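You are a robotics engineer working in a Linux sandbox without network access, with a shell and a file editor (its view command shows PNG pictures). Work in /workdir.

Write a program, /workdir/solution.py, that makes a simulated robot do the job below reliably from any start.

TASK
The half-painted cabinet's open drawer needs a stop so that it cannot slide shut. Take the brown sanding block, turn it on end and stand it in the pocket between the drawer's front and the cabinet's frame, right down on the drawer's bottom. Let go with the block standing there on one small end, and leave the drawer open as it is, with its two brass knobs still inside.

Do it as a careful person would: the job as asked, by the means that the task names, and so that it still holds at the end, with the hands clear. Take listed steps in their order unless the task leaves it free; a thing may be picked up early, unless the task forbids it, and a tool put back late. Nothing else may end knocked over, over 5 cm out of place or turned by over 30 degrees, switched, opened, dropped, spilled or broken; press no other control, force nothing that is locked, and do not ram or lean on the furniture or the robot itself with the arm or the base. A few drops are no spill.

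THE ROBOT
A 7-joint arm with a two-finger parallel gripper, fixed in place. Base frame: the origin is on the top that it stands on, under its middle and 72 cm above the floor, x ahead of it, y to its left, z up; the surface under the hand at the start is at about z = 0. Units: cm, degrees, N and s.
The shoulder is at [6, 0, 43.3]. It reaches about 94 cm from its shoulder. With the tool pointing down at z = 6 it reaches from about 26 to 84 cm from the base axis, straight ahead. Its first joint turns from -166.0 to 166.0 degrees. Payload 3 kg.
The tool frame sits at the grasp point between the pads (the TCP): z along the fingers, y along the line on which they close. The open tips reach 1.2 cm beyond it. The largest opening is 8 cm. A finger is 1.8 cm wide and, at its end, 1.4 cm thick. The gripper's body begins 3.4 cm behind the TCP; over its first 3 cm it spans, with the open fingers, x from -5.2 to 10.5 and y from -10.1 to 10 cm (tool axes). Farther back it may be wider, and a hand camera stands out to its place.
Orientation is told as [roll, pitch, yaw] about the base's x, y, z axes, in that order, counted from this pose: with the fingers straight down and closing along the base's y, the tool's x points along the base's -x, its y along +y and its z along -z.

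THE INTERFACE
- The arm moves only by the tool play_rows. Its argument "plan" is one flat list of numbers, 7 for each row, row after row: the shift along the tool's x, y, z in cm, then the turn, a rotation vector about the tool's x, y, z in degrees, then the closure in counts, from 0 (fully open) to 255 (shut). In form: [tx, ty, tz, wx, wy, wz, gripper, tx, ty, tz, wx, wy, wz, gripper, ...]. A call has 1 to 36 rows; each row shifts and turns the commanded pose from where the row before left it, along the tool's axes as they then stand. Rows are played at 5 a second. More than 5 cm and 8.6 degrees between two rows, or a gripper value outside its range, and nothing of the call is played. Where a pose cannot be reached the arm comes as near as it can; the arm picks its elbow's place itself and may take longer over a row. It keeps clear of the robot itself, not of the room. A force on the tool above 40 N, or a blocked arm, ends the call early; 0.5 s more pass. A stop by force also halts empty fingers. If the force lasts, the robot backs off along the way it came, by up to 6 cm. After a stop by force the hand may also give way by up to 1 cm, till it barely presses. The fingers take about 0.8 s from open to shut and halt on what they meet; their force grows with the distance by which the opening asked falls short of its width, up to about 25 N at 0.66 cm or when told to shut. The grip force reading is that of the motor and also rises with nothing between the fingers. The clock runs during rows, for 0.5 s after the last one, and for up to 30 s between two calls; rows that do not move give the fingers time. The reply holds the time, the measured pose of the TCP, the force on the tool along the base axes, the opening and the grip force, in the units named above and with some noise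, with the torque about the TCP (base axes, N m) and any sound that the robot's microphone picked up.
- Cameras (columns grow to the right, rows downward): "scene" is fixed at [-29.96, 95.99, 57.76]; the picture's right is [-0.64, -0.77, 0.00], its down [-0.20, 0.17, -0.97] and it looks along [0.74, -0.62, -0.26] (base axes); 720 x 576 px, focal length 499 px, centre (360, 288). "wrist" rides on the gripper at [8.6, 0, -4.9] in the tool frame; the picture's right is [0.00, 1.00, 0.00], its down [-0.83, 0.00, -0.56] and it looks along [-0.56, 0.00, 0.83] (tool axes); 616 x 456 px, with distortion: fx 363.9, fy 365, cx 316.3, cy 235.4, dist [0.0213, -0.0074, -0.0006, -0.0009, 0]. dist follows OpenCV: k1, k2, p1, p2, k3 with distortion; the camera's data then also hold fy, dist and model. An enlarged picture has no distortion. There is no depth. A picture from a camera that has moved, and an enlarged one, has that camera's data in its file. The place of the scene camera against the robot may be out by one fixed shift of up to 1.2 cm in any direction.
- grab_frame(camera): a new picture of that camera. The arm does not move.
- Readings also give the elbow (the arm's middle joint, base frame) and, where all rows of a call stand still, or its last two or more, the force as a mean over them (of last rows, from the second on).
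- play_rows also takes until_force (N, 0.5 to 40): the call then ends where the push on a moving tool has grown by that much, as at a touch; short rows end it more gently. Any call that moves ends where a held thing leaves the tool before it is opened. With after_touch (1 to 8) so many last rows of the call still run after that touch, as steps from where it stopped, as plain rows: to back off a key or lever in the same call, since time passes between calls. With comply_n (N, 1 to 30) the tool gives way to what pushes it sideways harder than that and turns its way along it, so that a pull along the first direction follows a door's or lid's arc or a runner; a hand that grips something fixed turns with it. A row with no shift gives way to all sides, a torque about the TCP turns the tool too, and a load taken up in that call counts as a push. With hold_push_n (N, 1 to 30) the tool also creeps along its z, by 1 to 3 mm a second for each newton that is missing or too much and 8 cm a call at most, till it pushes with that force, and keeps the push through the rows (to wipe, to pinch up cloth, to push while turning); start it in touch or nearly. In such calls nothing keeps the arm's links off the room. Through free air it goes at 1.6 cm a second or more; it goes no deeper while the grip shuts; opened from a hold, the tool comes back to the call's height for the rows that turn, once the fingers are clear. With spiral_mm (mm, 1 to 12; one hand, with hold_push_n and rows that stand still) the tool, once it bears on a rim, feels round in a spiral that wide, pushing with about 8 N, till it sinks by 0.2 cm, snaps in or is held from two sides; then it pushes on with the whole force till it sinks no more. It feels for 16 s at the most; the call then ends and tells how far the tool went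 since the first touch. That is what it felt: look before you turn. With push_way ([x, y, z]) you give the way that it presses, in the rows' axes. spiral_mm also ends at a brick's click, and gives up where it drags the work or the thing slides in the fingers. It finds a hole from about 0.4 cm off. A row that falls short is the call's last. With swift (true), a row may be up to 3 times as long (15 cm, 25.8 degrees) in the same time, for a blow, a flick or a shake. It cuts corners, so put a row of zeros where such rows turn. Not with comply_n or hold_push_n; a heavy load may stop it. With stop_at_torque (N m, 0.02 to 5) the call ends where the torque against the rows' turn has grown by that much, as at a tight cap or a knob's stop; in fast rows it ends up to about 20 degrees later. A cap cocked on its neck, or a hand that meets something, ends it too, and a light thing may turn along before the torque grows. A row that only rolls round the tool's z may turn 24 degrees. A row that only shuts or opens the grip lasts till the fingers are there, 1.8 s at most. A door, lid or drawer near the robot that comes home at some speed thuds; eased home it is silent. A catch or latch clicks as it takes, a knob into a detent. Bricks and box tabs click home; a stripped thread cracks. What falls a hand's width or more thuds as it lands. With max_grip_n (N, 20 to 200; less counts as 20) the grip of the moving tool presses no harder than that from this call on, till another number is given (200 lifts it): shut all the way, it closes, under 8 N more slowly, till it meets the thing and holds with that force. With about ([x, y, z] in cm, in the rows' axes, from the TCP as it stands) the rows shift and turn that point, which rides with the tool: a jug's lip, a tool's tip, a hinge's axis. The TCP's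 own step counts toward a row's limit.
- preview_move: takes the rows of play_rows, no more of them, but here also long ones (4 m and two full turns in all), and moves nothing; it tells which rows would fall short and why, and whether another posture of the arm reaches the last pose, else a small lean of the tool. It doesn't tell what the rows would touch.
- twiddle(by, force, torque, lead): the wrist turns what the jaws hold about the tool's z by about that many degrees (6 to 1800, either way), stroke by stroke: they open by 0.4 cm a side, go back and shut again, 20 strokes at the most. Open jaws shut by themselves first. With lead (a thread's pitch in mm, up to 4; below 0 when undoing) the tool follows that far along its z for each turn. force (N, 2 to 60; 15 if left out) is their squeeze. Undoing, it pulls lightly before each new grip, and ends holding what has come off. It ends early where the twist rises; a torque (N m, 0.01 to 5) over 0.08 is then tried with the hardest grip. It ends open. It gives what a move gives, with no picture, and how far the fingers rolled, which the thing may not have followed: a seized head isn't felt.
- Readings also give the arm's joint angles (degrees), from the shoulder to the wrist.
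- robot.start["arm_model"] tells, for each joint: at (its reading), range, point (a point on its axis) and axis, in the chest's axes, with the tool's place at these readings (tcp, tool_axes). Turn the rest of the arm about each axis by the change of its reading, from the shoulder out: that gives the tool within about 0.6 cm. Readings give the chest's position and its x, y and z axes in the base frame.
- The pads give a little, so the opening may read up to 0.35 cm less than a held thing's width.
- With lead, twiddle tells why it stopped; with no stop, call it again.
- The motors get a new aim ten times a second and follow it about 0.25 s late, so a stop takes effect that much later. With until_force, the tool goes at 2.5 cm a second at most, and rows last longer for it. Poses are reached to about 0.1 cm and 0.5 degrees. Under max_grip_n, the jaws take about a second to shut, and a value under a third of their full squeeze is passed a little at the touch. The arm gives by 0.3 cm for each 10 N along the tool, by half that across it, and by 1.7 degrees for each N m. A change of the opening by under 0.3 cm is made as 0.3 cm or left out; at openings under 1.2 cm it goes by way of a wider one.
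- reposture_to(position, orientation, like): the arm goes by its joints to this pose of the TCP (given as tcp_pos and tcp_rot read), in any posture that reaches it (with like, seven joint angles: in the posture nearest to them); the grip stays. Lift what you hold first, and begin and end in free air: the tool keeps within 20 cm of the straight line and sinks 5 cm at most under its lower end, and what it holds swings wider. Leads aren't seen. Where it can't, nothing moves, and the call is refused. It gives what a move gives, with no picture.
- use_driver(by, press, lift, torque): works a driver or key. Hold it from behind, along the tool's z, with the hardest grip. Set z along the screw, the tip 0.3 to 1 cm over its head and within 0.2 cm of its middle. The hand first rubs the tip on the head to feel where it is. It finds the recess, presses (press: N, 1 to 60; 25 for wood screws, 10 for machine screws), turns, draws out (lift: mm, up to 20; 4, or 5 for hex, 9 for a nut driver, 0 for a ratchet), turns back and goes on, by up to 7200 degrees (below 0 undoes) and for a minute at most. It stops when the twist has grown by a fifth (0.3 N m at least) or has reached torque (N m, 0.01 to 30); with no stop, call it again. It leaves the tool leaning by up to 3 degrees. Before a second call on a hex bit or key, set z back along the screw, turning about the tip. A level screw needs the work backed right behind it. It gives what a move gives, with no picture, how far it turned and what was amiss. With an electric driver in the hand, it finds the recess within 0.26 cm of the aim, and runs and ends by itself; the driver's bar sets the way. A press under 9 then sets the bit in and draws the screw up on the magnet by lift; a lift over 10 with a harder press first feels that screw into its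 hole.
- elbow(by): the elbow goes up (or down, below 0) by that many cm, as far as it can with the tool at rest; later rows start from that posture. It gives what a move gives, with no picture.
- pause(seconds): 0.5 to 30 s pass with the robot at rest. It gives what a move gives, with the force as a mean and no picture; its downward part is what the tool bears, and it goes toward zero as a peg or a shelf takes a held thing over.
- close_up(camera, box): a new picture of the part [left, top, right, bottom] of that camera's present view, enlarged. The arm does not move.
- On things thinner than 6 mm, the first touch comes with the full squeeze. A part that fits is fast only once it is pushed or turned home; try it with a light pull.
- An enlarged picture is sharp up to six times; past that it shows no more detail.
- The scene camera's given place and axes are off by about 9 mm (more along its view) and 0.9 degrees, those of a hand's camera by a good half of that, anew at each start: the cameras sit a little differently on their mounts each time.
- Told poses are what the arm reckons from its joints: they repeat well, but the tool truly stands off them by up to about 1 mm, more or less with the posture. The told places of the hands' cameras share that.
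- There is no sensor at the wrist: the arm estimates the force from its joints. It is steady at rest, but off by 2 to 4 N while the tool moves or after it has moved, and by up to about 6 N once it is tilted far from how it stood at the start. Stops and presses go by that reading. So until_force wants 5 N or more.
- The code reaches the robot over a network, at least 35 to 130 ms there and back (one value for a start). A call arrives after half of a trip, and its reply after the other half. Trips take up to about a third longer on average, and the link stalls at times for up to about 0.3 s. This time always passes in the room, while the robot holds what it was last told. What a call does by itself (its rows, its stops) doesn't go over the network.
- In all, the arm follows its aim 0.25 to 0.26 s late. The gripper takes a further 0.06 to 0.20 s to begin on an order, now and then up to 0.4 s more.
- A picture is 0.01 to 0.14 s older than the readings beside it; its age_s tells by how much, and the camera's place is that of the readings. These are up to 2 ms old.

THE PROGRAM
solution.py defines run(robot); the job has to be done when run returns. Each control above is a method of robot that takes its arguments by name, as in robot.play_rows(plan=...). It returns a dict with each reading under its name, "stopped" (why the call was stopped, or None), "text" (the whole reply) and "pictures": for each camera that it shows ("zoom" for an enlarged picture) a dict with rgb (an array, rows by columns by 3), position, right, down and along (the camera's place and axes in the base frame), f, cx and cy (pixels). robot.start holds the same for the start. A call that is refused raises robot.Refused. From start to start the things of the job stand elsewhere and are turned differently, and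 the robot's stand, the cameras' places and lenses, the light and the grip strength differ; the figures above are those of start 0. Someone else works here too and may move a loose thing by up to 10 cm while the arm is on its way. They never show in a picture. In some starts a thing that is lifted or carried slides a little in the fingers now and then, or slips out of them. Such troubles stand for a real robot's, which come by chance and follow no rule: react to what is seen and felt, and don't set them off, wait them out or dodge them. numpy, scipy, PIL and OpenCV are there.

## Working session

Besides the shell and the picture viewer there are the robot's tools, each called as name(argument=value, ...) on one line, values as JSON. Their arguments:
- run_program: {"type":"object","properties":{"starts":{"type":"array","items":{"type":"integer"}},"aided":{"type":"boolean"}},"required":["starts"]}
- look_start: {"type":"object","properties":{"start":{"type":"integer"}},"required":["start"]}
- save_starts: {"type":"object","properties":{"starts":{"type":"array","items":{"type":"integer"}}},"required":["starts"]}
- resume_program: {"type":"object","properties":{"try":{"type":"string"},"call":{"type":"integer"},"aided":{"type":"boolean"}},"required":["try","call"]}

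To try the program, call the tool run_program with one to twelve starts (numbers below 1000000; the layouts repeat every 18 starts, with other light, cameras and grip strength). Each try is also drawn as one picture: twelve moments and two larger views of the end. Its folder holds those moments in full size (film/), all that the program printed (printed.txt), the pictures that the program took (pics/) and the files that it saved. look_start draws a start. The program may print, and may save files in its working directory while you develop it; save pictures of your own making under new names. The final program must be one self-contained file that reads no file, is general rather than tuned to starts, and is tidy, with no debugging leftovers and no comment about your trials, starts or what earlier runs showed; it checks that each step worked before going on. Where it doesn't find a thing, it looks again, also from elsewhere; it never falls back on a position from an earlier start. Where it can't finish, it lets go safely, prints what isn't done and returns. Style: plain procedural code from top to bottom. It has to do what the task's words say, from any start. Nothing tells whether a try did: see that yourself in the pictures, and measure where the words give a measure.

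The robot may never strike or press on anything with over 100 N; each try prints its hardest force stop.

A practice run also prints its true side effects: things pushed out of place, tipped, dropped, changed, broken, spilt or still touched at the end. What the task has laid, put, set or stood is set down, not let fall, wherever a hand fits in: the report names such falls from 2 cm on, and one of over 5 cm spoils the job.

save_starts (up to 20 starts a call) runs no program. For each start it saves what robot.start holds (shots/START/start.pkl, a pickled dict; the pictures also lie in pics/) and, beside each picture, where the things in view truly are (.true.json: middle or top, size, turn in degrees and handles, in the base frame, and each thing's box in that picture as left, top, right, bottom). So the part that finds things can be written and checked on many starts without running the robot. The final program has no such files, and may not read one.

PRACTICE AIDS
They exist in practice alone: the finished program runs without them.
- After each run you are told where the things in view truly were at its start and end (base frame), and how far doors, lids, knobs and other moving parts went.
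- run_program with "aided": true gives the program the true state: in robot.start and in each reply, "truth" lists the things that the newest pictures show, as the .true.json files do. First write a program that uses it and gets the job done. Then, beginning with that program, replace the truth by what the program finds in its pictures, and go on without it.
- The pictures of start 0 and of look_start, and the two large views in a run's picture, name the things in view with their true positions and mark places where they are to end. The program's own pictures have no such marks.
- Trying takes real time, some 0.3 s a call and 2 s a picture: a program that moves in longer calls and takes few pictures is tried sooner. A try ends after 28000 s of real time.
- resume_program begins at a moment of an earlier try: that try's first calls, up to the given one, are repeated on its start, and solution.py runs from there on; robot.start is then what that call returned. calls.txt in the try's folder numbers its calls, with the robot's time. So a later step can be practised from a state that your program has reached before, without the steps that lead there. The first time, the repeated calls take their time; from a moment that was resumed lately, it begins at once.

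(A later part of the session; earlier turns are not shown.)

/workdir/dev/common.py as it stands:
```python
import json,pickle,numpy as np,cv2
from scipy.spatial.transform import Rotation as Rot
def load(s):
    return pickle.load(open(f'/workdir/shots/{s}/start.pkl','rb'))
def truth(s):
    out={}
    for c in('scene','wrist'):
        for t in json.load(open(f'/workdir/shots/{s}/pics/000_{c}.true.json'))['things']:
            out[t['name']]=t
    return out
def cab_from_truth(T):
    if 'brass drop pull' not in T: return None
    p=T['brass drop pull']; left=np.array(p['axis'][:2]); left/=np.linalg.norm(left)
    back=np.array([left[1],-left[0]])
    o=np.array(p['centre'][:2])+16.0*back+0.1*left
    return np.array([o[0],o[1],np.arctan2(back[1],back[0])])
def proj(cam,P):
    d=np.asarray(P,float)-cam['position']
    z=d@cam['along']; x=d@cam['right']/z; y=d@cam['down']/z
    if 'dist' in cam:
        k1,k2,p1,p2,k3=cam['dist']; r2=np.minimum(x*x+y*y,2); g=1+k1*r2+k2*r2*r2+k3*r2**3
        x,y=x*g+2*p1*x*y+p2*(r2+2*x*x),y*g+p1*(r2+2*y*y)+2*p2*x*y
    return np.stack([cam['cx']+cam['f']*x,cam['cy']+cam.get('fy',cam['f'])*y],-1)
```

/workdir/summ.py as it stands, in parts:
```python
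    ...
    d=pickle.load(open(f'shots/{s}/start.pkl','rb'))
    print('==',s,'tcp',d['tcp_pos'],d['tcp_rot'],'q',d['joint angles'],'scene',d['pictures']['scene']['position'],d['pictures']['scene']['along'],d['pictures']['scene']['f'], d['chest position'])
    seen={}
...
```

View /workdir/pics/a.png

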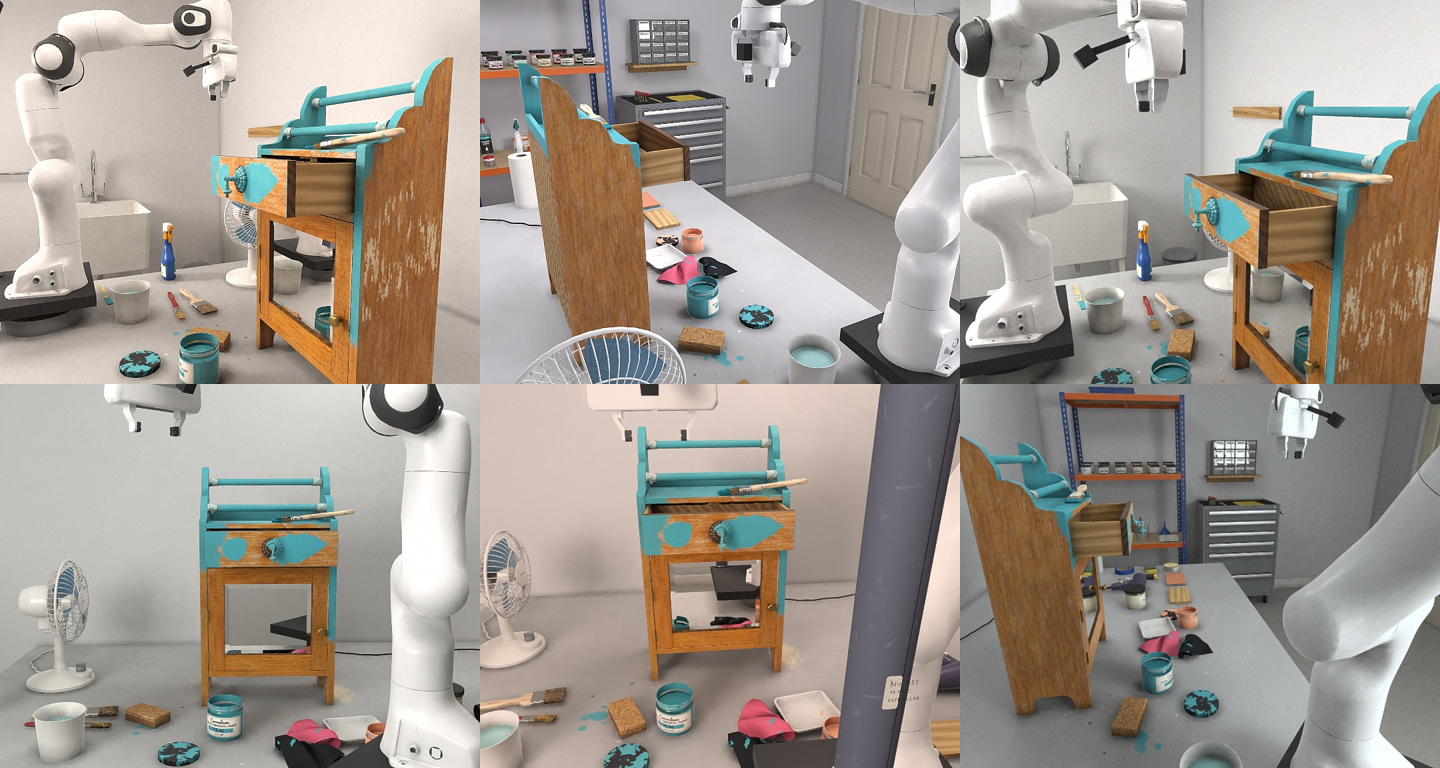

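```bash
cd /workdir/dev; cat > p0.py <<'E'
"""Stand the sanding block on end in the cabinet's open drawer.

The block is taken with a slanted grip, stood on a clear spot of the bench, taken again
from above and lowered into the drawer. Units are cm, degrees and N; poses are 4 x 4 matrices.
"""
import itertools

import cv2
import numpy as np
from scipy import ndimage
from scipy.optimize import least_squares, minimize
from scipy.sparse.csgraph import dijkstra
from scipy.spatial.transform import Rotation

# The block's axes are its length, width and thickness.
BLOCK = np.array([11.0, 6.2, 3.0])
BLOCK_ROUNDING = 0.25

# The cabinet's frame lies on the bench under the middle of its front: x to the back, y to the left.
HALF_WIDTH, HALF_INNER, DEPTH, TOP = 18.85, 16.7, 19.0, 51.8
SIDE_CREST = [(0, 43), (0, 52.6), (3.4, 53), (5.4, 53.8), (7, 55.7), (8.8, 58.4), (10.6, 59.5), (12.5, 59.5),
              (12.8, 62.1), (14.3, 65.2), (16, 67.1), (19, 68.1), (19, TOP)]
SIDE_FOOT = [(19, 0), (15, 0), (14.3, 3.2), (12.2, 4.6), (6.8, 4.6), (4.7, 3.2), (4, 0), (0, 0)]
RAILS = [(9.8, 56.2), (15.8, 63.7)]
DRAWER_TRAVEL, DRAWER_FRONT = 13.0, 1.9
DRAWER_UNDER, DRAWER_BOTTOM, DRAWER_RIM = 41.6, 42.4, 50.4
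OTHER, WOOD, TEAL, WOOD_OR_TEAL = range(4)

DOWN = np.diag([-1.0, 1.0, -1.0])
UP = np.array([0.0, 0.0, 1.0])
CORNERS = np.array(list(itertools.product((-0.5, 0.5), repeat=3)))


class Trouble(Exception):
    """A step did not work."""


# ---------------------------------------------------------------- geometry

def turn(axes, angles):
    return Rotation.from_euler(axes, angles, degrees=True).as_matrix()


def pose(position=(0, 0, 0), rotation=np.eye(3)):
    matrix = np.eye(4)
    matrix[:3, :3], matrix[:3, 3] = rotation, position
    return matrix


def apply(matrix, points):
    return np.asarray(points, float) @ matrix[:3, :3].T + matrix[:3, 3]


def within(matrix, points):
    return (np.asarray(points, float) - matrix[:3, 3]) @ matrix[:3, :3]


def heading(vector):
    return np.degrees(np.arctan2(vector[1], vector[0]))


def angle_between(a, b):
    return np.degrees(np.arccos(np.clip(np.dot(a, b), -1, 1)))


def box_distance(points, low, high):
    beyond = np.maximum(np.asarray(low) - points, points - np.asarray(high))
    return np.linalg.norm(np.maximum(beyond, 0), axis=-1) + np.minimum(beyond.max(-1), 0)


# ---------------------------------------------------------------- pictures

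def make_view(picture):
    """A picture with its camera's pose, its lens and its colours balanced on the grey surroundings."""
    rgb = cv2.GaussianBlur(np.asarray(picture["rgb"], np.float32), (0, 0), 0.7)
    high, low = rgb.max(2), rgb.min(2)
    grey = rgb[(high - low < 0.22 * high) & (low > 50) & (high < 250)]
    if len(grey) > 200:
        rgb = rgb / np.median(grey / grey.mean(1, keepdims=True), axis=0)
    hue, saturation, value = cv2.split(cv2.cvtColor(rgb / 255, cv2.COLOR_RGB2HSV))
    axes = Rotation.from_matrix(np.column_stack([picture["right"], picture["down"], picture["along"]])).as_matrix()
    return {"pose": pose(picture["position"], axes), "rgb": rgb, "grey": rgb.mean(2),
            "hue": hue, "saturation": saturation, "value": value,
            "focal": np.array([picture["f"], picture.get("fy", picture["f"])]),
            "centre": np.array([picture["cx"], picture["cy"]]) - 0.5,
            "dist": np.asarray(picture.get("dist", np.zeros(5)), float),
            "fingers": np.zeros(hue.shape, bool)}


def project(view, points):
    local = within(view["pose"], points)
    depth = np.maximum(local[..., 2], 0.5)
    x, y = local[..., 0] / depth, local[..., 1] / depth
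    k1, k2, p1, p2, k3 = view["dist"]
    r2 = np.minimum(x * x + y * y, 1.5)
    gain = 1 + r2 * (k1 + r2 * (k2 + r2 * k3)) + 2 * (p1 * np.clip(y, -1, 1) + p2 * np.clip(x, -1, 1))
    return np.stack([x * gain + p2 * r2, y * gain + p1 * r2], -1) * view["focal"] + view["centre"]


def rays(view, pixels):
    """The directions, in the base frame, in which these pixels look."""
    flat = (np.asarray(pixels, float).reshape(-1, 1, 2) - view["centre"]) / view["focal"]
    flat = cv2.undistortPoints(flat, np.eye(3), view["dist"])[:, 0]
    return np.column_stack([flat, np.ones(len(flat))]) @ view["pose"][:3, :3].T


def on_level(view, pixels, height):
    origin, way = view["pose"][:3, 3], rays(view, pixels)
    return origin + way * ((height - origin[2]) / np.minimum(way[:, 2:], -1e-3))


def sample(image, pixels, outside=0.0):
    return ndimage.map_coordinates(image, [pixels[..., 1], pixels[..., 0]], np.float32, order=1, cval=outside)


def fill(canvas, pixels, label):
    cv2.fillPoly(canvas, [np.round(np.clip(pixels, -3e4, 3e4) * 16).astype(np.int32)], label, shift=4)


def hull_mask(view, points):
    canvas = np.zeros(view["grey"].shape, np.uint8)
    fill(canvas, cv2.convexHull(project(view, points).astype(np.float32))[:, 0], 1)
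    return canvas > 0


def grown(mask, pixels):
    return cv2.dilate(mask.astype(np.uint8), cv2.getStructuringElement(cv2.MORPH_ELLIPSE, (2 * pixels + 1,) * 2)) > 0


def coloured(view, hues, saturations):
    return ((view["hue"] > hues[0]) & (view["hue"] < hues[1]) & (view["value"] > 0.08)
            & (view["saturation"] > saturations[0]) & (view["saturation"] < saturations[1]))


# ---------------------------------------------------------------- finding the cabinet

def box_faces(low, high, label, front=None, top=None):
    faces = []
    for axis, side in itertools.product(range(3), (0, 1)):
        picks = np.roll([[side, 0, 0], [side, 0, 1], [side, 1, 1], [side, 1, 0]], axis, axis=1)
        special = {(0, 0): front, (2, 1): top}.get((axis, side))
        faces.append((np.where(picks, high, low).astype(float), np.eye(3)[axis] * (2 * side - 1), special or label))
    return faces


def side_faces(sign):
    inner, outer = sign * HALF_INNER, sign * HALF_WIDTH
    outline = SIDE_CREST + SIDE_FOOT
    faces = [([(x, inner, z) for x, z in outline], (0, -sign, 0), WOOD),
             ([(x, inner, z) for x, z in SIDE_CREST], (0, -sign, 0), TEAL)]
    for index, ((x0, z0), (x1, z1)) in enumerate(zip(outline, outline[1:] + outline[:1])):
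        faces.append(([(x0, inner, z0), (x1, inner, z1), (x1, outer, z1), (x0, outer, z0)], (z0 - z1, 0, x1 - x0),
                      TEAL if index < len(SIDE_CREST) - 2 else WOOD_OR_TEAL))
    return faces + [([(x, outer, z) for x, z in outline], (0, sign, 0), WOOD)]


def cabinet_faces(eye, drawer_out):
    """The faces of the cabinet that look toward an eye in its frame, as (corners, label) from far to near."""
    body = box_faces((0, -HALF_INNER, 8), (DEPTH, HALF_INNER, TOP), WOOD, top=TEAL)
    body.append(([(0, -12, 14.3), (0, 12, 14.3), (0, 12, 35.5), (0, -12, 35.5)], (-1, 0, 0), OTHER))
    for x, z in RAILS:
        body += box_faces((x - 0.9, -HALF_INNER, z - 0.9), (x + 0.9, HALF_INNER, z + 0.9), TEAL)
    drawer = box_faces((DRAWER_FRONT - drawer_out, -16.3, DRAWER_UNDER), (0, 16.3, DRAWER_RIM - 0.4), WOOD)
    drawer += box_faces((-drawer_out, -16.6, DRAWER_UNDER), (DRAWER_FRONT - drawer_out, 16.6, DRAWER_RIM), WOOD,
                        front=WOOD_OR_TEAL)
    near = 1 if eye[1] > 0 else -1
    faces = side_faces(-near) + (body + side_faces(near) if abs(eye[1]) > HALF_INNER else side_faces(near) + body)
    faces = faces + drawer if eye[0] < 0 else drawer + faces
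    return [(corners, label) for corners, normal, label in faces if np.dot(eye - corners[0], normal) > 0]


def draw_cabinet(view, cabinet, drawer_out, step=1):
    faces = cabinet_faces(within(cabinet, view["pose"][:3, 3]), drawer_out)
    pixels = project(view, apply(cabinet, np.concatenate([corners for corners, _ in faces]))) / step
    canvas = np.zeros(view["grey"][::step, ::step].shape, np.uint8)
    for corners, label in faces:
        fill(canvas, pixels[:len(corners)], label)
        pixels = pixels[len(corners):]
    return canvas


def cabinet_colours(view):
    return coloured(view, (12, 48), (0.24, 0.9)), coloured(view, (165, 205), (0.25, 1.1))


def fit_cabinet(view, guess, reach, step):
    """Refine (x, y, yaw) or (x, y, yaw, drawer's travel); also gives the score and the share of agreeing pixels."""
    wood, teal = (mask[::step, ::step] for mask in cabinet_colours(view))
    seen = ~view["fingers"][::step, ::step]
    votes = np.stack([0 * wood, 2.0 * wood + 0.7 * teal - 1, 0.7 * wood + 2.5 * teal - 1, 2.0 * (wood | teal) - 1]) * seen

    def drawn(values):
        cabinet = pose((values[0], values[1], 0), turn("z", values[2]))
        return draw_cabinet(view, cabinet, values[3] if len(values) > 3 else DRAWER_TRAVEL, step)

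    def cost(values):
        return -np.take_along_axis(votes, drawn(values)[None], 0).sum()

    simplex = guess + np.vstack([np.zeros(len(guess)), np.diag([1, 1, 2, 0.5][:len(guess)]) * reach])
    best = minimize(cost, guess, method="Nelder-Mead",
                    options={"initial_simplex": simplex, "xatol": 0.04 * reach, "fatol": 5, "maxfev": 200})
    covered = (drawn(best.x) > 0) & seen
    return best.x, -best.fun, (covered & (wood | teal)).sum() / max(covered.sum(), 0.02 * covered.size)


def search_cabinet(view):
    """The cabinet's (x, y, yaw) from a picture that shows most of it, or None."""
    wood, teal = (cv2.GaussianBlur(mask.astype(np.float32), (0, 0), 6) for mask in cabinet_colours(view))
    wood_points = [(x, y, z) for x in (2, 17) for y in (-17, 17) for z in (8, 20, 32, 44)]
    wood_points += [(-10, y, 46) for y in (-14, 14)]
    teal_points = [(x, y, z) for x, z in RAILS + [(2, TOP)] for y in (-16, 0, 16)]
    places = np.array([(x, y, 0) for x in range(-100, 101, 4) for y in range(-100, 101, 4) if 30 < np.hypot(x, y) < 105])
    guesses = []
    for yaw in range(0, 360, 15):
        facing = places[places @ turn("z", yaw)[:, 0] > 10]
        score = sum(np.sqrt(sample(mask, project(view, facing[:, None] + points @ turn("z", yaw).T), 0.1)).sum(1)
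                    for mask, points in ((wood, np.array(wood_points)), (teal, np.array(teal_points))))
        guesses.append((score.max(), *facing[score.argmax(), :2], yaw))
    fits = [fit_cabinet(view, np.array(guess[1:], float), 5, 4) for guess in sorted(guesses, reverse=True)[:8]]
    found, _, share = fit_cabinet(view, max(fits, key=lambda fit: fit[1])[0], 2, 2)
    return found if share > 0.6 else None
E
cat > t1.py <<'E'
from common import *
import p0 as S,time,sys
np.set_printoptions(precision=1,suppress=True,linewidth=200)
CAB={}
for s in range(54):
    c=cab_from_truth(truth(s))
    if c is not None: CAB[s%18]=np.r_[c[:2],np.degrees(c[2])]
pickle.dump(CAB,open('cab.pkl','wb'))
out=[]
for s in range(54):
    t=time.time();v=S.make_view(load(s)['pictures']['scene']);f=S.search_cabinet(v)
    e=f-CAB[s%18];e[2]=(e[2]+180)%360-180
    out.append(f"{s}:{e} {S.fit_cabinet(v,f,.2,2)[2]:.2f} {time.time()-t:.1f}s")
print(' | '.join(out))
E
python3 t1.py
```

```text
0:[ 0.4 -1.7 -0.9] 0.93 1.4s | 1:[1.7 1.4 0.4] 0.88 1.0s | 2:[-1.1  0.2 -0.3] 0.92 0.9s | 3:[ 3.3 -0.8  0.2] 0.93 0.9s | 4:[1.  1.4 0.1] 0.87 1.0s | 5:[-0.6 -1.1 -0.8] 0.92 0.9s | 6:[ 0.6 -1.5  0.2] 0.97 0.9s | 7:[ 0.7  1.1 -0.7] 0.93 0.9s | 8:[2.2 3.3 0.5] 0.88 1.0s | 9:[ 3.9 -0.1 -0.3] 0.92 1.0s | 10:[ 1.1 -2.1 -0.4] 0.91 1.0s | 11:[-0.8  1.   0.6] 0.89 0.9s | 12:[-0.6  1.2  0.4] 0.90 1.0s | 13:[-0.9 -3.1 -1. ] 0.95 0.9s | 14:[1.2 1.4 1. ] 0.86 1.0s | 15:[-1.7  0.5 -0.4] 0.96 1.1s | 16:[-1.2 -0.6 -0.8] 0.95 1.0s | 17:[ 4.1 -1.4 -0.9] 0.94 1.0s | 18:[ 2.6  0.5 -1.1] 0.91 1.1s | 19:[-1.9  0.7 -0.8] 0.95 1.2s | 20:[-0.8 -3.   0.7] 0.97 1.2s | 21:[ 2.5 -0.3 -3.4] 0.90 1.2s | 22:[1.8 2.  2. ] 0.89 1.0s | 23:[ 1.6 -2.5  0.7] 0.97 1.0s | 24:[-3.3 -0.7 -0.2] 0.97 0.9s | 25:[ 2.8 -2.   0.6] 0.91 1.1s | 26:[-0.4 -1.7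 -2.2] 0.83 1.5s | 27:[1.6 3.1 1.4] 0.92 1.3s | 28:[-0.   0.1 -0.4] 0.91 1.0s | 29:[ 0.8 -1.4 -0.4] 0.95 1.2s | 30:[-0.4  1.   0.1] 0.90 1.0s | 31:[ 3.4 -2.2  0.2] 0.95 1.1s | 32:[ 0.2 -1.1 -1.3] 0.95 1.1s | 33:[ 1.6 -0.4 -0.9] 0.92 1.0s | 34:[ 0.1 -0.5 -0.4] 0.95 1.4s | 35:[0.8 0.3 0.2] 0.92 1.5s | 36:[ 1.3 -0.1 -2.1] 0.92 1.4s | 37:[-3.  -1.8  0.5] 0.95 1.5s | 38:[ 0.3 -0.7  0.9] 0.90 1.1s | 39:[ 1.1 -1.4 -2.4] 0.88 1.4s | 40:[-0.9  2.2 -0.3] 0.94 1.4s | 41:[3.7 0.7 0.5] 0.97 1.3s | 42:[0.6 0.  0.8] 0.97 1.3s | 43:[-0.  -0.2  0.1] 0.96 1.7s | 44:[-0.3 -0.3 -0.3] 0.97 2.2s | 45:[ 0.2 -2.   0.5] 0.95 1.7s | 46:[ 0.7 -0.8 -1.2] 0.92 1.4s | 47:[-0.6  0.1  0.3] 0.93 1.5s | 48:[ 0.3  0.3 -0.2] 0.87 1.4s | 49:[ 1.7  1.  -0.6] 0.91 1.7s | 50:[ 5.  -3.1 -0.1] 0.92 1.4s | 51:[ 1.9  1.7 -0.2] 0.91 1.6s | 52:[-0.3  0.5 -0.6] 0.91 1.7s | 53:[-1.4 -0.1 -0.7] 0.87 1.4s
```

```bash
cd /workdir/dev; cat > p1.py <<'E'


# ---------------------------------------------------------------- finding the block

def resting(face, x, y, yaw, level=0.0):
    """The block's pose with its axis number `face` upright."""
    return pose((x, y, level + BLOCK[face] / 2), turn("z", yaw) @ np.roll(np.eye(3), face + 1, axis=1))


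def upright_axis(block):
    return int(np.abs(block[2, :3]).argmax())


def cork_mask(view):
    mask = coloured(view, (22, 42), (0.3, 0.68)).astype(np.uint8)
    return cv2.morphologyEx(mask, cv2.MORPH_OPEN, np.ones((3, 3), np.uint8)) > 0


def block_candidates(view, hidden, level=0.0):
    """Resting poses that explain a brown patch of the picture, the likeliest first, as (overlap, pose)."""
    patches, _ = ndimage.label(cork_mask(view) & ~hidden)
    found = []
    for number, (rows, columns) in enumerate(ndimage.find_objects(patches), 1):
        pixels = np.argwhere(patches[rows, columns] == number)[:, ::-1] + (columns.start, rows.start)
        middle = on_level(view, pixels.mean(0), level + 2)[0]
        scale = view["focal"][0] / within(view["pose"], middle)[2]
        if np.hypot(*middle[:2]) > 105 or not 10 < len(pixels) / scale ** 2 < 150:
            continue
        low = np.maximum(pixels.min(0) - int(8 * scale), 0)
        high = pixels.max(0) + int(8 * scale)
        step = max(1, int(scale / 5))
        window = np.s_[low[1]:high[1]:step, low[0]:high[0]:step]
        patch, weight = patches[window] == number, np.where(hidden[window], 0.3, 1.0)

        def mismatch(values, face):
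            outline = project(view, apply(resting(face, *values, level), CORNERS * (BLOCK - 0.1)))
            outline = cv2.convexHull(((outline - low) / step).astype(np.float32))[:, 0]
            canvas = np.zeros(patch.shape, np.uint8)
            fill(canvas, outline, 1)
            cut_off = 0.3 * max(cv2.contourArea(outline) - float(canvas.sum()), 0)
            return 1 - (patch & (canvas > 0)).sum() / (weight[patch | (canvas > 0)].sum() + cut_off)

        fits = []
        for face in range(3):
            x, y, _ = on_level(view, pixels.mean(0), level + BLOCK[face] / 2)[0]
            guess = min((np.array([x, y, yaw]) for yaw in range(0, 180, 12)), key=lambda values: mismatch(values, face))
            simplex = guess + np.vstack([np.zeros(3), np.diag([1, 1, 8])])
            fit = minimize(mismatch, guess, (face,), "Nelder-Mead",
                           options={"initial_simplex": simplex, "xatol": 0.1, "maxfev": 100})
            fits.append((1 - fit.fun, resting(face, *fit.x, level)))
        found.append(max(fits, key=lambda fit: fit[0]))
    return sorted(found, key=lambda fit: -fit[0])


def outline_points(view, block):
    """Points of the block, in its frame, just inside its outline in the picture, with the outline's outward normals."""
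    core = CORNERS * (BLOCK - 2 * BLOCK_ROUNDING)
    pixels = project(view, apply(block, core))
    ring = cv2.convexHull(pixels.astype(np.float32), returnPoints=False)[:, 0]
    points, normals = [], []
    for a, b in zip(ring, np.roll(ring, -1)):
        along = pixels[b] - pixels[a]
        length = np.linalg.norm(along)
        for share in np.linspace(0.1, 0.9, min(int(length / 4), 20)):
            points.append(core[a] + share * (core[b] - core[a]))
            normals.append(np.array([along[1], -along[0]]) / length)
    return np.reshape(points, (-1, 3)), np.reshape(normals, (-1, 2))


def refine_block(view, hidden, block, level=0.0):
    """Fit a resting pose to the block's edges; also gives the share of its outline that lies on an edge."""
    face = upright_axis(block)
    values = np.array([*block[:2, 3], heading(block[:3, (face + 1) % 3])])
    brown = view["rgb"][..., 0] - view["rgb"][..., 2]
    brown = np.clip(brown / (view["grey"] + 10), 0, 0.6)
    blind = hidden.astype(np.float32)
    share = 0.0
    for reach in (1.2, 0.6, 0.4):
        points, normals = outline_points(view, resting(face, *values, level))

        def outline(trial):
            placed = apply(resting(face, *trial, level), points)
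            return project(view, placed) + normals * BLOCK_ROUNDING * view["focal"][0] / within(view["pose"], placed)[:, 2:]

        scale = view["focal"][0] / max(within(view["pose"], block[:3, 3])[2], 5)
        offsets = np.arange(-reach * scale - 3, reach * scale + 3, 0.5)
        probes = outline(values)[:, None] + offsets[:, None] * normals[:, None]
        drop = -ndimage.gaussian_filter1d(sample(brown, probes), 2, axis=1, order=1)
        edges = probes[np.arange(len(points)), drop.argmax(1)]
        usable = (drop.max(1) > 0.025) & (sample(blind, probes, 1.0).max(1) < 0.5)
        if usable.sum() < 12:
            return block, 0.0
        fit = least_squares(lambda trial: ((outline(trial) - edges) * normals).sum(1)[usable], values,
                            loss="cauchy", f_scale=0.3 * reach * scale, x_scale=(1, 1, 10))
        values = fit.x
        share = (np.abs(fit.fun) < 1 + 0.15 * scale).sum() / len(points)
    return resting(face, *values, level), share


def pad_marks(views):
    """The pixels of the two open finger pads' inner and leading edges, from pictures of the bench, or None."""
    view = views[0]
    grey = np.max([each["grey"] / np.median(each["grey"]) for each in views], axis=0)
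    marks = []
    for sign in (-1, 1):
        columns = (np.arange(grey.shape[1]) - view["centre"][0]) * sign
        area = (np.arange(grey.shape[0]) > 0.55 * grey.shape[0])[:, None] & (columns > 40) & (columns < 280)
        dark = np.percentile(grey[area], 3)
        mask = area & (grey < dark + 0.4 * (np.percentile(grey[area], 60) - dark))
        patches, count = ndimage.label(ndimage.binary_opening(mask, np.ones((5, 5))))
        if count == 0:
            return None
        pixels = np.argwhere(patches == np.bincount(patches[patches > 0]).argmax())[:, ::-1]
        marks.append([sign * np.percentile(sign * pixels[:, 0], 99), np.percentile(pixels[:, 1], 1), len(pixels), *pixels.mean(0)])
    return np.array(marks)


# ---------------------------------------------------------------- the things on the bench

def stereo_points(view, hidden, others):
    """The points in space of a picture's edges, matched in the other (view, hidden) pairs level by level."""
    def detail(each):
        image = np.log(each["grey"] + 12)
        return cv2.GaussianBlur(image, (0, 0), 0.7) - cv2.GaussianBlur(image, (0, 0), 3)

    def summed(image):
        return cv2.blur(image, (5, 5))

    own = np.ascontiguousarray(detail(view)[::2, ::2])
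    rows, columns = np.indices(own.shape)
    origin = view["pose"][:3, 3]
    way = rays(view, 2 * np.stack([columns, rows], -1)).reshape(*own.shape, 3)
    way /= np.minimum(way[..., 2:], -0.2)
    nearest = max(origin[2] - 42, 14)
    levels = origin[2] - 1 / np.arange(1 / (origin[2] + 2), 1 / nearest, 1 / (view["focal"][0] * 7))
    power = summed(own * own)
    worst = np.ones((len(levels), *own.shape), np.float32)
    for other, other_hidden in others:
        layers = np.dstack([detail(other), ~other_hidden]).astype(np.float32)
        for index, level in enumerate(levels):
            where = project(other, origin + way * (level - origin[2])).astype(np.float32)
            warped, seen = cv2.split(cv2.remap(layers, where, None, cv2.INTER_LINEAR))
            match = 2 * summed(own * warped) / (power + summed(warped * warped) + 1e-5)
            worst[index] = np.minimum(worst[index], np.where(seen > 0.99, match, -1))
    best = worst.argmax(0)
    rival = np.where(np.abs(np.arange(len(levels))[:, None, None] - best) > 4, worst, -1).max(0)
    good = (worst.max(0) > 0.7) & (worst.max(0) > rival + 0.1) & (np.abs(own) > 0.015) & ~hidden[::2, ::2]
    return origin + way[good] * (levels[best[good]] - origin[2])[:, None]
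E
cat p0.py p1.py > S.py
cat > t2.py <<'E'
from common import *
import S,time,sys
np.set_printoptions(precision=2,suppress=True,linewidth=200)
CAB=pickle.load(open('cab.pkl','rb'))
P=pickle.load(open('../runs/002_start0/pics.pkl','rb'))
V=[S.make_view(p['pictures']['wrist']) for p in P if 'wrist' in p['pictures']]
cab=S.pose((52,35.2,0))
for v in V:
    v['fingers'][310:,:185]=1;v['fingers'][310:,430:]=1
print(S.fit_cabinet(V[0],np.array([55,33,2,13.]),3,2),S.fit_cabinet(V[1],np.array([55,33,2,13.]),3,2))
H=[S.grown(S.draw_cabinet(v,cab,13)>0,6)|v['fingers'] for v in V]
for v,h in zip(V,H):
    t=time.time();c=S.block_candidates(v,h)
    for o,b in c[:3]:
        b2,sh=S.refine_block(v,h,b)
        print(round(o,2),S.upright_axis(b),b[:3,3],b2[:3,3],round(S.heading(b2[:3,0]),1),round(sh,2),end=' | ')
    print(round(time.time()-t,2))
print(S.pad_marks(V[2:5]))
t=time.time()
pts=np.concatenate([S.stereo_points(V[i],H[i],[(V[j],H[j]) for j in(2,3,4) if j!=i]) for i in(2,3,4)]);print(time.time()-t,len(pts))
im=np.zeros((700,700),np.float32)-1
ij=((pts[:,:2]-[-10,30])*10).astype(int).clip(0,699)
np.maximum.at(im,(ij[:,1],ij[:,0]),pts[:,2].clip(0,25))
im=cv2.dilate(im,np.ones((3,3)))
c=cv2.applyColorMap((im.clip(0,25)*10).astype(np.uint8),cv2.COLORMAP_JET);c[im<0]=255
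cv2.imwrite('../pics/a.png',c)
out=[]
for s in range(54):
    v=S.make_view(load(s)['pictures']['scene']);f=S.fit_cabinet(v,CAB[s%18],2,2)[0]
    h=S.grown(S.draw_cabinet(v,S.pose((f[0],f[1],0),S.turn('z',f[2])),13)>0,4)
    c=S.block_candidates(v,h);tr=truth(s)['sanding block']['centre']
    out.append(f"{s}: {c[0][0]:.2f} f{S.upright_axis(c[0][1])} e{np.linalg.norm(c[0][1][:3,3]-tr):.1f} {c[1][0] if len(c)>1 else 0:.2f}")
print(' | '.join(out))
E
python3 t2.py
```

```text
(array([50.74, 34.43, -0.76, 12.35]), np.float64(19447.4), np.float64(0.9192588980984886)) (array([51.4 , 35.24, -1.12, 12.62]), np.float64(47343.600000000006), np.float64(0.9220449089111707))
0.92 2 [36.22 62.67  1.5 ] [36.3  62.78  1.5 ] 43.1 0.97 | 0.37 1 [45.75 72.64  3.1 ] [45.75 72.64  3.1 ] -82.3 0.0 | 0.25 0 [37.45 74.6   5.5 ] [37.45 74.6   5.5 ] 0.0 0.0 | 0.22
0.0
0.94 2 [37.02 62.39  1.5 ] [37.05 62.4   1.5 ] 43.1 0.98 | 0.44 1 [48.68 78.16  3.1 ] [48.68 78.16  3.1 ] -162.1 0.0 | 0.22
0.94 2 [37.05 62.49  1.5 ] [37.08 62.52  1.5 ] 43.4 0.83 | 0.11
0.94 2 [37.15 62.66  1.5 ] [37.12 62.54  1.5 ] 43.4 1.0 | 0.11
0.9 2 [36.86 62.74  1.5 ] [37.  62.8  1.5] 43.3 0.78 | 0.1
0.91 2 [37.13 63.05  1.5 ] [37.06 62.97  1.5 ] 43.6 0.76 | 0.32 2 [48.85 80.15  1.5 ] [49.92 76.25  1.5 ] 5.0 0.18 | 0.21
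[[  97.    327.   5260.    133.18  370.28]
 [ 514.    328.   5068.    479.38  371.16]]
4.29977822303772 19880
0: 0.92 f2 e1.8 0.61 | 1: 0.89 f2 e3.0 0.80 | 2: 0.92 f2 e1.4 0.83 | 3: 0.97 f2 e2.0 0.77 | 4: 0.91 f2 e2.0 0.31 | 5: 0.89 f2 e2.8 0.00 | 6: 0.94 f2 e1.1 0.82 | 7: 0.94 f2 e1.9 0.83 | 8: 0.91 f2 e4.5 0.84 | 9: 0.92 f2 e2.2 0.27 | 10: 0.91 f2 e1.9 0.46 | 11: 0.90 f2 e1.5 0.80 | 12: 0.91 f2 e1.8 0.81 | 13: 0.93 f2 e2.1 0.77 | 14: 0.90 f2 e2.2 0.23 | 15: 0.94 f2 e1.4 0.82 | 16: 0.93 f2 e0.6 0.78 | 17: 0.96 f2 e3.6 0.79 | 18: 0.92 f2 e1.0 0.30 | 19: 0.93 f2 e1.7 0.85 | 20: 0.95 f2 e1.7 0.81 | 21: 0.94 f2 e0.6 0.30 | 22: 0.95 f2 e2.0 0.79 | 23: 0.94 f2 e3.2 0.00 | 24: 0.92 f2 e2.9 0.79 | 25: 0.89 f2 e1.1 0.00 | 26: 0.87 f2 e1.4 0.28 | 27: 0.38 f2 e6.9 0.29 | 28: 0.90 f2 e0.6 0.82 | 29: 0.85 f2 e0.5 0.84 | 30: 0.91 f2 e1.0 0.82 | 31: 0.93 f2 e3.6 0.80 | 32: 0.94 f2 e0.6 0.90 | 33: 0.93 f2 e0.6 0.29 | 34: 0.93 f2 e0.9 0.79 | 35: 0.92 f2 e78.9 0.91 | 36: 0.93 f2 e0.7 0.28 | 37: 0.95 f2 e2.1 0.85 | 38: 0.91 f2 e0.2 0.80 | 39: 0.89 f2 e1.7 0.31 | 40: 0.93 f2 e2.7 0.79 | 41: 0.96 f2 e2.3 0.00 | 42: 0.93 f2 e1.2 0.82 | 43: 0.92 f2 e0.4 0.81 | 44: 0.94 f2 e0.3 0.80 | 45: 0.93 f2 e0.5 0.00 | 46: 0.95 f2 e0.5 0.62 | 47: 0.90 f2 e0.9 0.80 | 48: 0.88 f2 e2.0 0.30 | 49: 0.80 f2 e2.7 0.42 | 50: 0.94 f2 e3.3 0.41 | 51: 0.92 f2 e1.7 0.28 | 52: 0.89 f2 e0.5 0.79 | 53: 0.87 f2 e3.0 0.55
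```

View /workdir/pics/a.png

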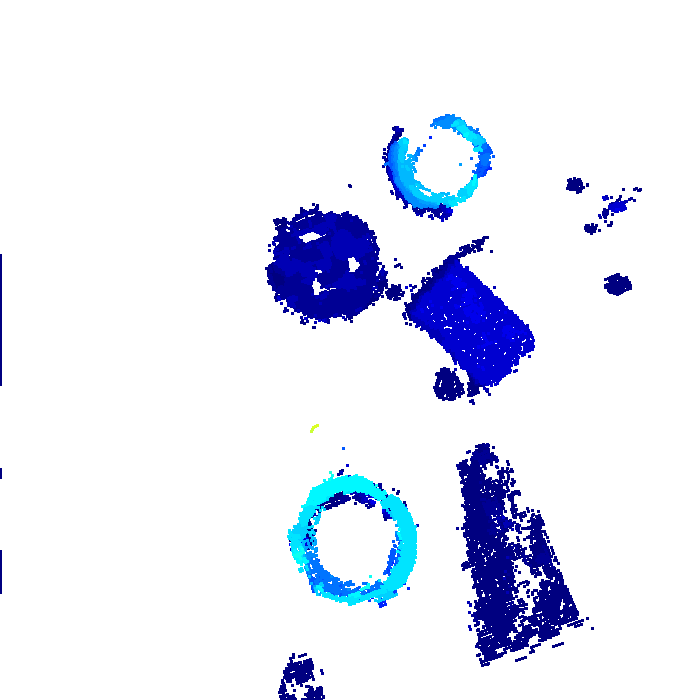

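```bash
cd /workdir/dev; python3 -c "
from common import *
import S
np.set_printoptions(precision=1,suppress=True,linewidth=200)
for s,px in ((6,[(547,320),(394,328),(515,368),(567,322)]),(15,[(560,345),(405,304),(419,357),(577,355),(548,303)]),(11,[(560,345),(428,293),(434,350),(577,351)])):
    v=S.make_view(load(s)['pictures']['scene']);print(S.on_level(v,px,10).tolist().__len__(),S.on_level(v,px,10)[:,:2].ravel())
print(load(6)['arm_model']['tool_axes'])
v=S.make_view(load(14)['pictures']['scene']);print(S.on_level(v,[(75,455)],0)-[52,30.2,0])
"
cat > p2.py <<'E'


# ---------------------------------------------------------------- the arm and its clearance

# Spheres (x, y, z, radius) round the hand, in the tool's frame.
HAND = np.array([(0, y, z, 2.3) for y in np.linspace(-8.4, 8.4, 7) for z in (-5.4, -9.6)]
                + [(-4.2, y, z, 1.4) for y in (-0.8, 0.8) for z in (-5.6, -7.6)]
                + [(9.5, 0, -6.8, 2.3), (5.5, 0, -8.4, 1.5), (0, -7.5, -14, 3.0), (0, 8.5, -12.5, 2.8)]
                + [(0, 0, z, 5.3) for z in (-15, -20, -25)])
FINGERS = np.array([(0, side * y, z, 1.0) for side in (-1, 1) for y, z in ((4.6, 0.2), (4.9, -1.2), (5.9, -2.6))])
# Spheres round the links: (joint, joint whose axis runs along the link, distance along it,
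# distance along the joint's own axis, radius).
LINKS = ([(1, 2, along, 0, 7.0) for along in (12, 19, 26)] + [(3, 2, 0, across, 7.0) for across in (-6, 0, 6)]
         + [(5, 4, along, 0, 7.0) for along in (-32, -27, -22)]
         + [(5, 4, -18, 5, 5.5), (5, 4, -13, 8, 5.0), (5, 4, -7, 9, 5.0), (5, 4, 0, 8, 6.2), (5, 4, 0, 1, 6.5)])
STAND = [((-20, -19, 0), (20, 19, 10)), ((-10, -12, 0), (17, 12, 50))]
POLE = ((-19, 9, 0), (-11, 17, 200))
CELL, REACH = 0.5, 110
LEVELS = np.array([1.0, 1.8, 2.8, 4, 5.5, 7, 8.2, 9.4, 10.6, 12, 15, 19, 24, 30, 36, 45])
UNSEEN_HEIGHT = 11.5


def arm_frames(model, postures):
    """For each posture the joints' points and axes and the tool's pose."""
    rotation, shift = np.tile(np.eye(3), (len(postures), 1, 1)), np.tile(model["chest"], (len(postures), 1))
    points, axes = [], []
    for point, axis, angle in zip(model["point"], model["axis"], np.radians(postures - model["at"]).T):
        points.append(rotation @ point + shift)
        axes.append(rotation @ axis)
        rotation = Rotation.from_rotvec(axes[-1] * angle[:, None]).as_matrix() @ rotation
        shift = points[-1] - rotation @ point
    tools = np.tile(np.eye(4), (len(postures), 1, 1))
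    tools[:, :3, :3], tools[:, :3, 3] = rotation @ model["tool_axes"].T, rotation @ model["tcp"] + shift
    return np.stack(points, 1), np.stack(axes, 1), tools


def solve_postures(model, goals, seeds, rounds):
    """Postures near the seeds that reach the goals, and how freely the tool can move in each (0: not reached)."""
    low, high = model["range"].T + [[4], [-4]]
    postures = seeds.copy()
    for _ in range(rounds):
        points, axes, tools = arm_frames(model, postures)
        twist = Rotation.from_matrix(goals[:, :3, :3] @ tools[:, :3, :3].transpose(0, 2, 1)).as_rotvec()
        error = np.hstack([goals[:, :3, 3] - tools[:, :3, 3], 25 * twist])
        jacobian = np.concatenate([np.cross(axes, tools[:, None, :3, 3] - points), 25 * axes], 2)
        normal = jacobian.transpose(0, 2, 1) @ jacobian
        change = np.degrees(jacobian @ np.linalg.solve(normal + 2 * np.eye(6), error[..., None]))[..., 0]
        postures += change / np.maximum(np.abs(change).max(1, keepdims=True) / 20, 1)
        postures[:, :6] = np.clip(postures[:, :6], low[:6], high[:6])
    postures[:, 6] = (postures[:, 6] - low[6]) % 360 + low[6]
    reached = (np.linalg.norm(error, axis=1) < 0.05) & ((postures > low + 2) & (postures < high - 2)).all(1)
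    return postures, reached * np.sqrt(np.abs(np.linalg.eigvalsh(normal)[:, 0]))


def cabinet_distance(world, points):
    local, out = within(world["cabinet"], points), world["drawer_out"]
    parts = [((0, -HALF_WIDTH, 0), (DEPTH, HALF_WIDTH, 54)),
             ((6, -HALF_WIDTH, 0), (DEPTH, HALF_WIDTH, 59.5)),
             ((12.5, -HALF_WIDTH, 0), (DEPTH, HALF_WIDTH, 68.1)),
             ((-out, -16.7, DRAWER_UNDER), (0, 16.7, DRAWER_RIM)),
             ((-out - 4, -3, 41.5), (-out, 3, 49.5)),  # the drawer's pull
             ((-3, -16, 20.5), (0, -13, 23.5)),  # the door's knob
             ((0, -25, 52), (5.5, 0, 56)),  # the brush on the top
             ((DEPTH + 10, -200, 0), (100, 200, 200))]  # the wall
    return np.min([box_distance(local, *part) for part in parts], axis=0) - world["cabinet_doubt"]


def cells(points):
    return tuple(np.moveaxis(np.clip((points[..., :2] + REACH) / CELL, 0, 2 * REACH / CELL - 1).astype(int), -1, 0))


def clutter_distance(world, points):
    above = np.maximum(points[..., 2:] - LEVELS, 0).astype(np.float32)
    return np.sqrt((world["clutter"][cells(points)] ** 2 + above ** 2).min(-1))


def set_heights(world, heights):
    """Keep the bench's height map, and for each level every cell's distance from what reaches up to it."""
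    world["heights"] = heights
    floors = np.r_[0.7, LEVELS[:-1]]
    world["clutter"] = CELL * np.dstack([np.minimum(cv2.distanceTransform((heights <= floor).astype(np.uint8), cv2.DIST_L2, 5), 400)
                                         for floor in floors])


def block_spheres(block):
    core = [(x, y, 0) for x in (-4.1, -1.4, 1.4, 4.1) for y in (-1.7, 1.7)]
    return np.column_stack([apply(block, core), np.full(len(core), 2.2)])


def clearance(world, postures, held=None, avoid_block=True):
    """The least room, for each posture, between the arm with what it holds and everything else."""
    points, axes, tools = arm_frames(world["arm"], postures)
    spheres = np.vstack([HAND, FINGERS] + ([] if held is None else [block_spheres(held)]))
    links = np.stack([points[:, joint] + along * axes[:, link] + across * axes[:, joint]
                      for joint, link, along, across, _ in LINKS], 1)
    centres = np.concatenate([links, spheres[:, :3] @ tools[:, :3, :3].transpose(0, 2, 1) + tools[:, None, :3, 3]], 1)
    radii = np.r_[[link[-1] for link in LINKS], spheres[:, 3]]
    distance = np.min([cabinet_distance(world, centres), clutter_distance(world, centres), box_distance(centres, *POLE)], axis=0)
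    wrist = len(LINKS) - 2
    for part in STAND:
        distance[:, wrist:] = np.minimum(distance[:, wrist:], box_distance(centres[:, wrist:], *part))
    distance[:, :len(LINKS)] = np.minimum(distance[:, :len(LINKS)], links[..., 2])
    if avoid_block:
        distance = np.minimum(distance, centres[..., 2])
        if world["block"] is not None:
            distance = np.minimum(distance, box_distance(within(world["block"], centres), -BLOCK / 2, BLOCK / 2))
    return (distance - radii).min(1)


def rank_tracks(world, tracks, costs, need, want, held=None, avoid_block=True):
    """Postures that follow each track of tool poses with the needed room, best first, as (cost, index, postures)."""
    swings = np.array([0, -30, 30, -60, 60])
    index = np.repeat(np.arange(len(tracks)), len(swings))
    tracks, swing = np.asarray(tracks), np.tile(swings, len(tracks))
    wrist = tracks[index, 0, :3, 3] - 20 * tracks[index, 0, :3, 2] - world["arm"]["point"][0]
    seeds = np.tile([0.0, 25, 0, 95, 0, 70, 0], (len(index), 1))
    seeds[:, 0], seeds[:, 2] = heading(wrist.T) + swing, -swing
    seeds[:, 6] = heading(wrist.T) - heading(-tracks[index, 0, :3, 0].T)
    postures, cost = seeds[:, None], np.asarray(costs, float)[index]
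    room, freedom = np.full(len(index), float(want)), np.full(len(index), 7.0)
    for step in range(tracks.shape[1]):
        solved, free = solve_postures(world["arm"], tracks[index, step], postures[:, -1], 12 if step else 35)
        keep = (free > 2) & ((step == 0) | (np.abs(solved - postures[:, -1]).max(1) < 40))
        if not keep.any():
            return []
        room[keep] = np.minimum(room[keep], clearance(world, solved[keep], held, avoid_block))
        keep &= room >= need
        postures = np.concatenate([postures, solved[:, None]], 1)[keep]
        index, cost, room, freedom = index[keep], cost[keep], room[keep], np.minimum(freedom, free)[keep]
        if not keep.any():
            return []
    postures = postures[:, 1:]
    cost += 10 * ((want - room) / (want - need)) ** 2 + 0.15 * (7 - freedom) ** 2 + np.abs(postures[:, 0, 2]) / 60
    cost += np.abs(postures[:, 0] - world["posture"]) @ [2, 2, 2, 2, 1, 1, 1] / 300
    return [(cost[best], index[best], postures[best], room[best], freedom[best]) for best in np.argsort(cost)]


def plan_route(world, goal):
    """Postures from the present one to the goal, joined by straight moves of the joints that keep clear of things."""
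    lever = np.array([1.1, 1.1, 0.9, 0.9, 0.45, 0.5, 0.2])
    ends = np.array([world["posture"], goal])
    end_room = clearance(world, ends, world["held"])

    def free(postures, margin):
        from_ends = np.linalg.norm((postures[:, None] - ends) * lever, axis=2)
        return clearance(world, postures, world["held"]) >= np.minimum(margin, (end_room - 0.4 + 0.1 * from_ends).min(1))

    def open_between(a, b, margin):
        return free(np.linspace(a, b, 2 + int(np.linalg.norm((b - a) * lever) / 1.5)), margin).all()

    chance = np.random.default_rng(0)
    low, high = world["arm"]["range"].T + [[6], [-6]]
    for margin, count, spread in ((5, 300, 16), (4, 500, 25), (2.5, 800, 30)):
        nodes = ends[0] + np.clip(chance.uniform(-0.2, 1.2, (count, 1)), 0, 1) * (ends[1] - ends[0])
        nodes = np.clip(nodes + chance.normal(0, spread, nodes.shape) * chance.uniform(0.2, 1, (count, 1)), low, high)
        nodes = np.vstack([ends, nodes[free(nodes, margin + 1)]])
        lengths = np.linalg.norm((nodes[:, None] - nodes) * lever, axis=2)
        lengths, checked = 3 + lengths + lengths ** 2 / 200, set()
        for _ in range(600):
            total, before = dijkstra(lengths, indices=1, return_predecessors=True)
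            if not np.isfinite(total[0]):
                break
            route = [0]
            while route[-1] != 1:
                route.append(before[route[-1]])
            for a, b in set(zip(route, route[1:])) - checked:
                checked.add((a, b))
                if not open_between(nodes[a], nodes[b], margin):
                    lengths[a, b] = lengths[b, a] = np.inf
            if np.isfinite(lengths[route[:-1], route[1:]]).all():
                short = [0]
                while short[-1] != 1:
                    short.append(next(node for node in route[::-1] if open_between(nodes[short[-1]], nodes[node], margin)))
                return nodes[short]
    return None


# ---------------------------------------------------------------- moving

def note(world, reply):
    world["tool"] = pose(reply["tcp_pos"], turn("xyz", reply["tcp_rot"]) @ DOWN)
    world["posture"], world["opening"] = np.array(reply["joint angles"], float), reply["opening"]
    return reply["stopped"]


def travel(robot, world, route):
    for start, end in zip(route, route[1:]):
        legs = 1 + int((np.abs(end - start) / [45, 45, 45, 45, 60, 60, 120]).max())
        for posture in np.linspace(start, end, legs + 1)[1:]:
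            tool = arm_frames(world["arm"], posture[None])[2][0]
            angles = Rotation.from_matrix(tool[:3, :3] @ DOWN).as_euler("xyz", degrees=True)
            reply = robot.reposture_to(position=tool[:3, 3].tolist(), orientation=angles.tolist(), like=posture.tolist())
            stopped = note(world, reply)
            print('  travel',reply['clock'],tool[:3,3].round(1),posture.round(0),'dev',np.abs(world['posture']-posture).max().round(1),stopped) #DBG
            if stopped:
                raise Trouble(f"the arm was stopped on its way ({stopped})")


def camera_poses(world, target, distance, bearings, leans):
    """Tool poses from which the wrist camera looks at the target, leaning forward from straight down."""
    poses = []
    for bearing, lean in itertools.product(bearings, leans):
        axes = turn("z", bearing) @ turn("y", -lean) @ np.array([[0.0, 1, 0], [1, 0, 0], [0, 0, -1]])
        poses.append(pose(target - distance * axes @ (0, -0.15, 0.99), axes) @ np.linalg.inv(world["camera"]))
    return poses
E
cat > pd.py <<'E'


def run(robot):
    import pickle,time
    np.set_printoptions(precision=2,suppress=True,linewidth=200)
    start=robot.start
    arm={k:np.array(v,float) for k,v in start['arm_model'].items()}; arm['chest']=np.array(start['chest position'])
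    world={'arm':arm,'block':None,'held':None,'drawer_out':DRAWER_TRAVEL,'cabinet_doubt':5}
    note(world,start)
    world['camera']=np.linalg.inv(world['tool'])@make_view(start['pictures']['wrist'])['pose']
    set_heights(world,np.full((440,440),UNSEEN_HEIGHT))
    scene=make_view(start['pictures']['scene'])
    f=search_cabinet(scene); world['cabinet']=pose((f[0],f[1],0),turn('z',f[2]))
    blk=[t for t in start['truth'] if t['name']=='sanding block'][0]
    pics=[]
    def pic(tag):
        note(world,robot.pause(seconds=0.5)); r=robot.grab_frame(camera='wrist'); pics.append((tag,world['tool'],r))
    def go(tracks,costs):
        t=time.process_time();R=rank_tracks(world,tracks,costs,2,6); c,i,q,room,fr=R[0]; t1=time.process_time()
        route=plan_route(world,q[0]); print('go',len(R),round(c,1),i,room,fr,len(route),round(t1-t,1),round(time.process_time()-t1,1)); travel(robot,world,route); return i,q
    B=np.array([0,-30,30,-60,60,-90,90]);L=np.array([15,25,35,45])
    P=camera_poses(world,apply(world['cabinet'],(-6,0,48)),36,f[2]+B,L)
    go([[p] for p in P],[abs(b)/30+abs(l-15)/8 for b in B for l in L]); pic('drawer')
    world['cabinet_doubt']=3
    tgt=np.array(blk['centre'])
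    B=heading(tgt)+np.arange(-90,91,30);L=np.array([10,20,30])
    P=camera_poses(world,tgt,55,B,L)
    i,q=go([[pose(turn('z',b)@d)@p for d in((0,-3.5,0),(0,3.5,0),(-6,0,0))] for p,b in zip(P,np.repeat(B,3))],[abs(l-10)/8 for b in B for l in L])
    pic('s0')
    for k in(1,2):
        travel(robot,world,[q[k-1],q[k]]); pic(f's{k}')
    b0=B[i//3]
    for db,dist in((90,34),(180,34),(0,28)):
        P=camera_poses(world,tgt,dist,b0+np.array([db,-db,db+20,-db-20,db-20,20-db]),[15,30,45])
        try:
            go([[p] for p in P],np.zeros(len(P))); pic(f'r{db}')
        except IndexError: print('none',db)
    pickle.dump(pics,open('pics.pkl','wb'))
E
cat p0.py p1.py p2.py pd.py > ../solution.py
```

```text
4 [-18.   16.8  15.1 -13.2  14.6  21.3 -20.3  21.6]
5 [-19.3  17.9  12.7 -12.6  15.1  20.9 -21.1  23.6 -26.8  -9.4]
4 [-15.7  21.6  14.5  -6.3  16.   25.  -18.9  24.1]
[[-0.7725, 0.0159, 0.6349], [0.0163, 0.9999, -0.0052], [-0.6349, 0.0063, -0.7726]]
[[16.4 65.2  0. ]]
```

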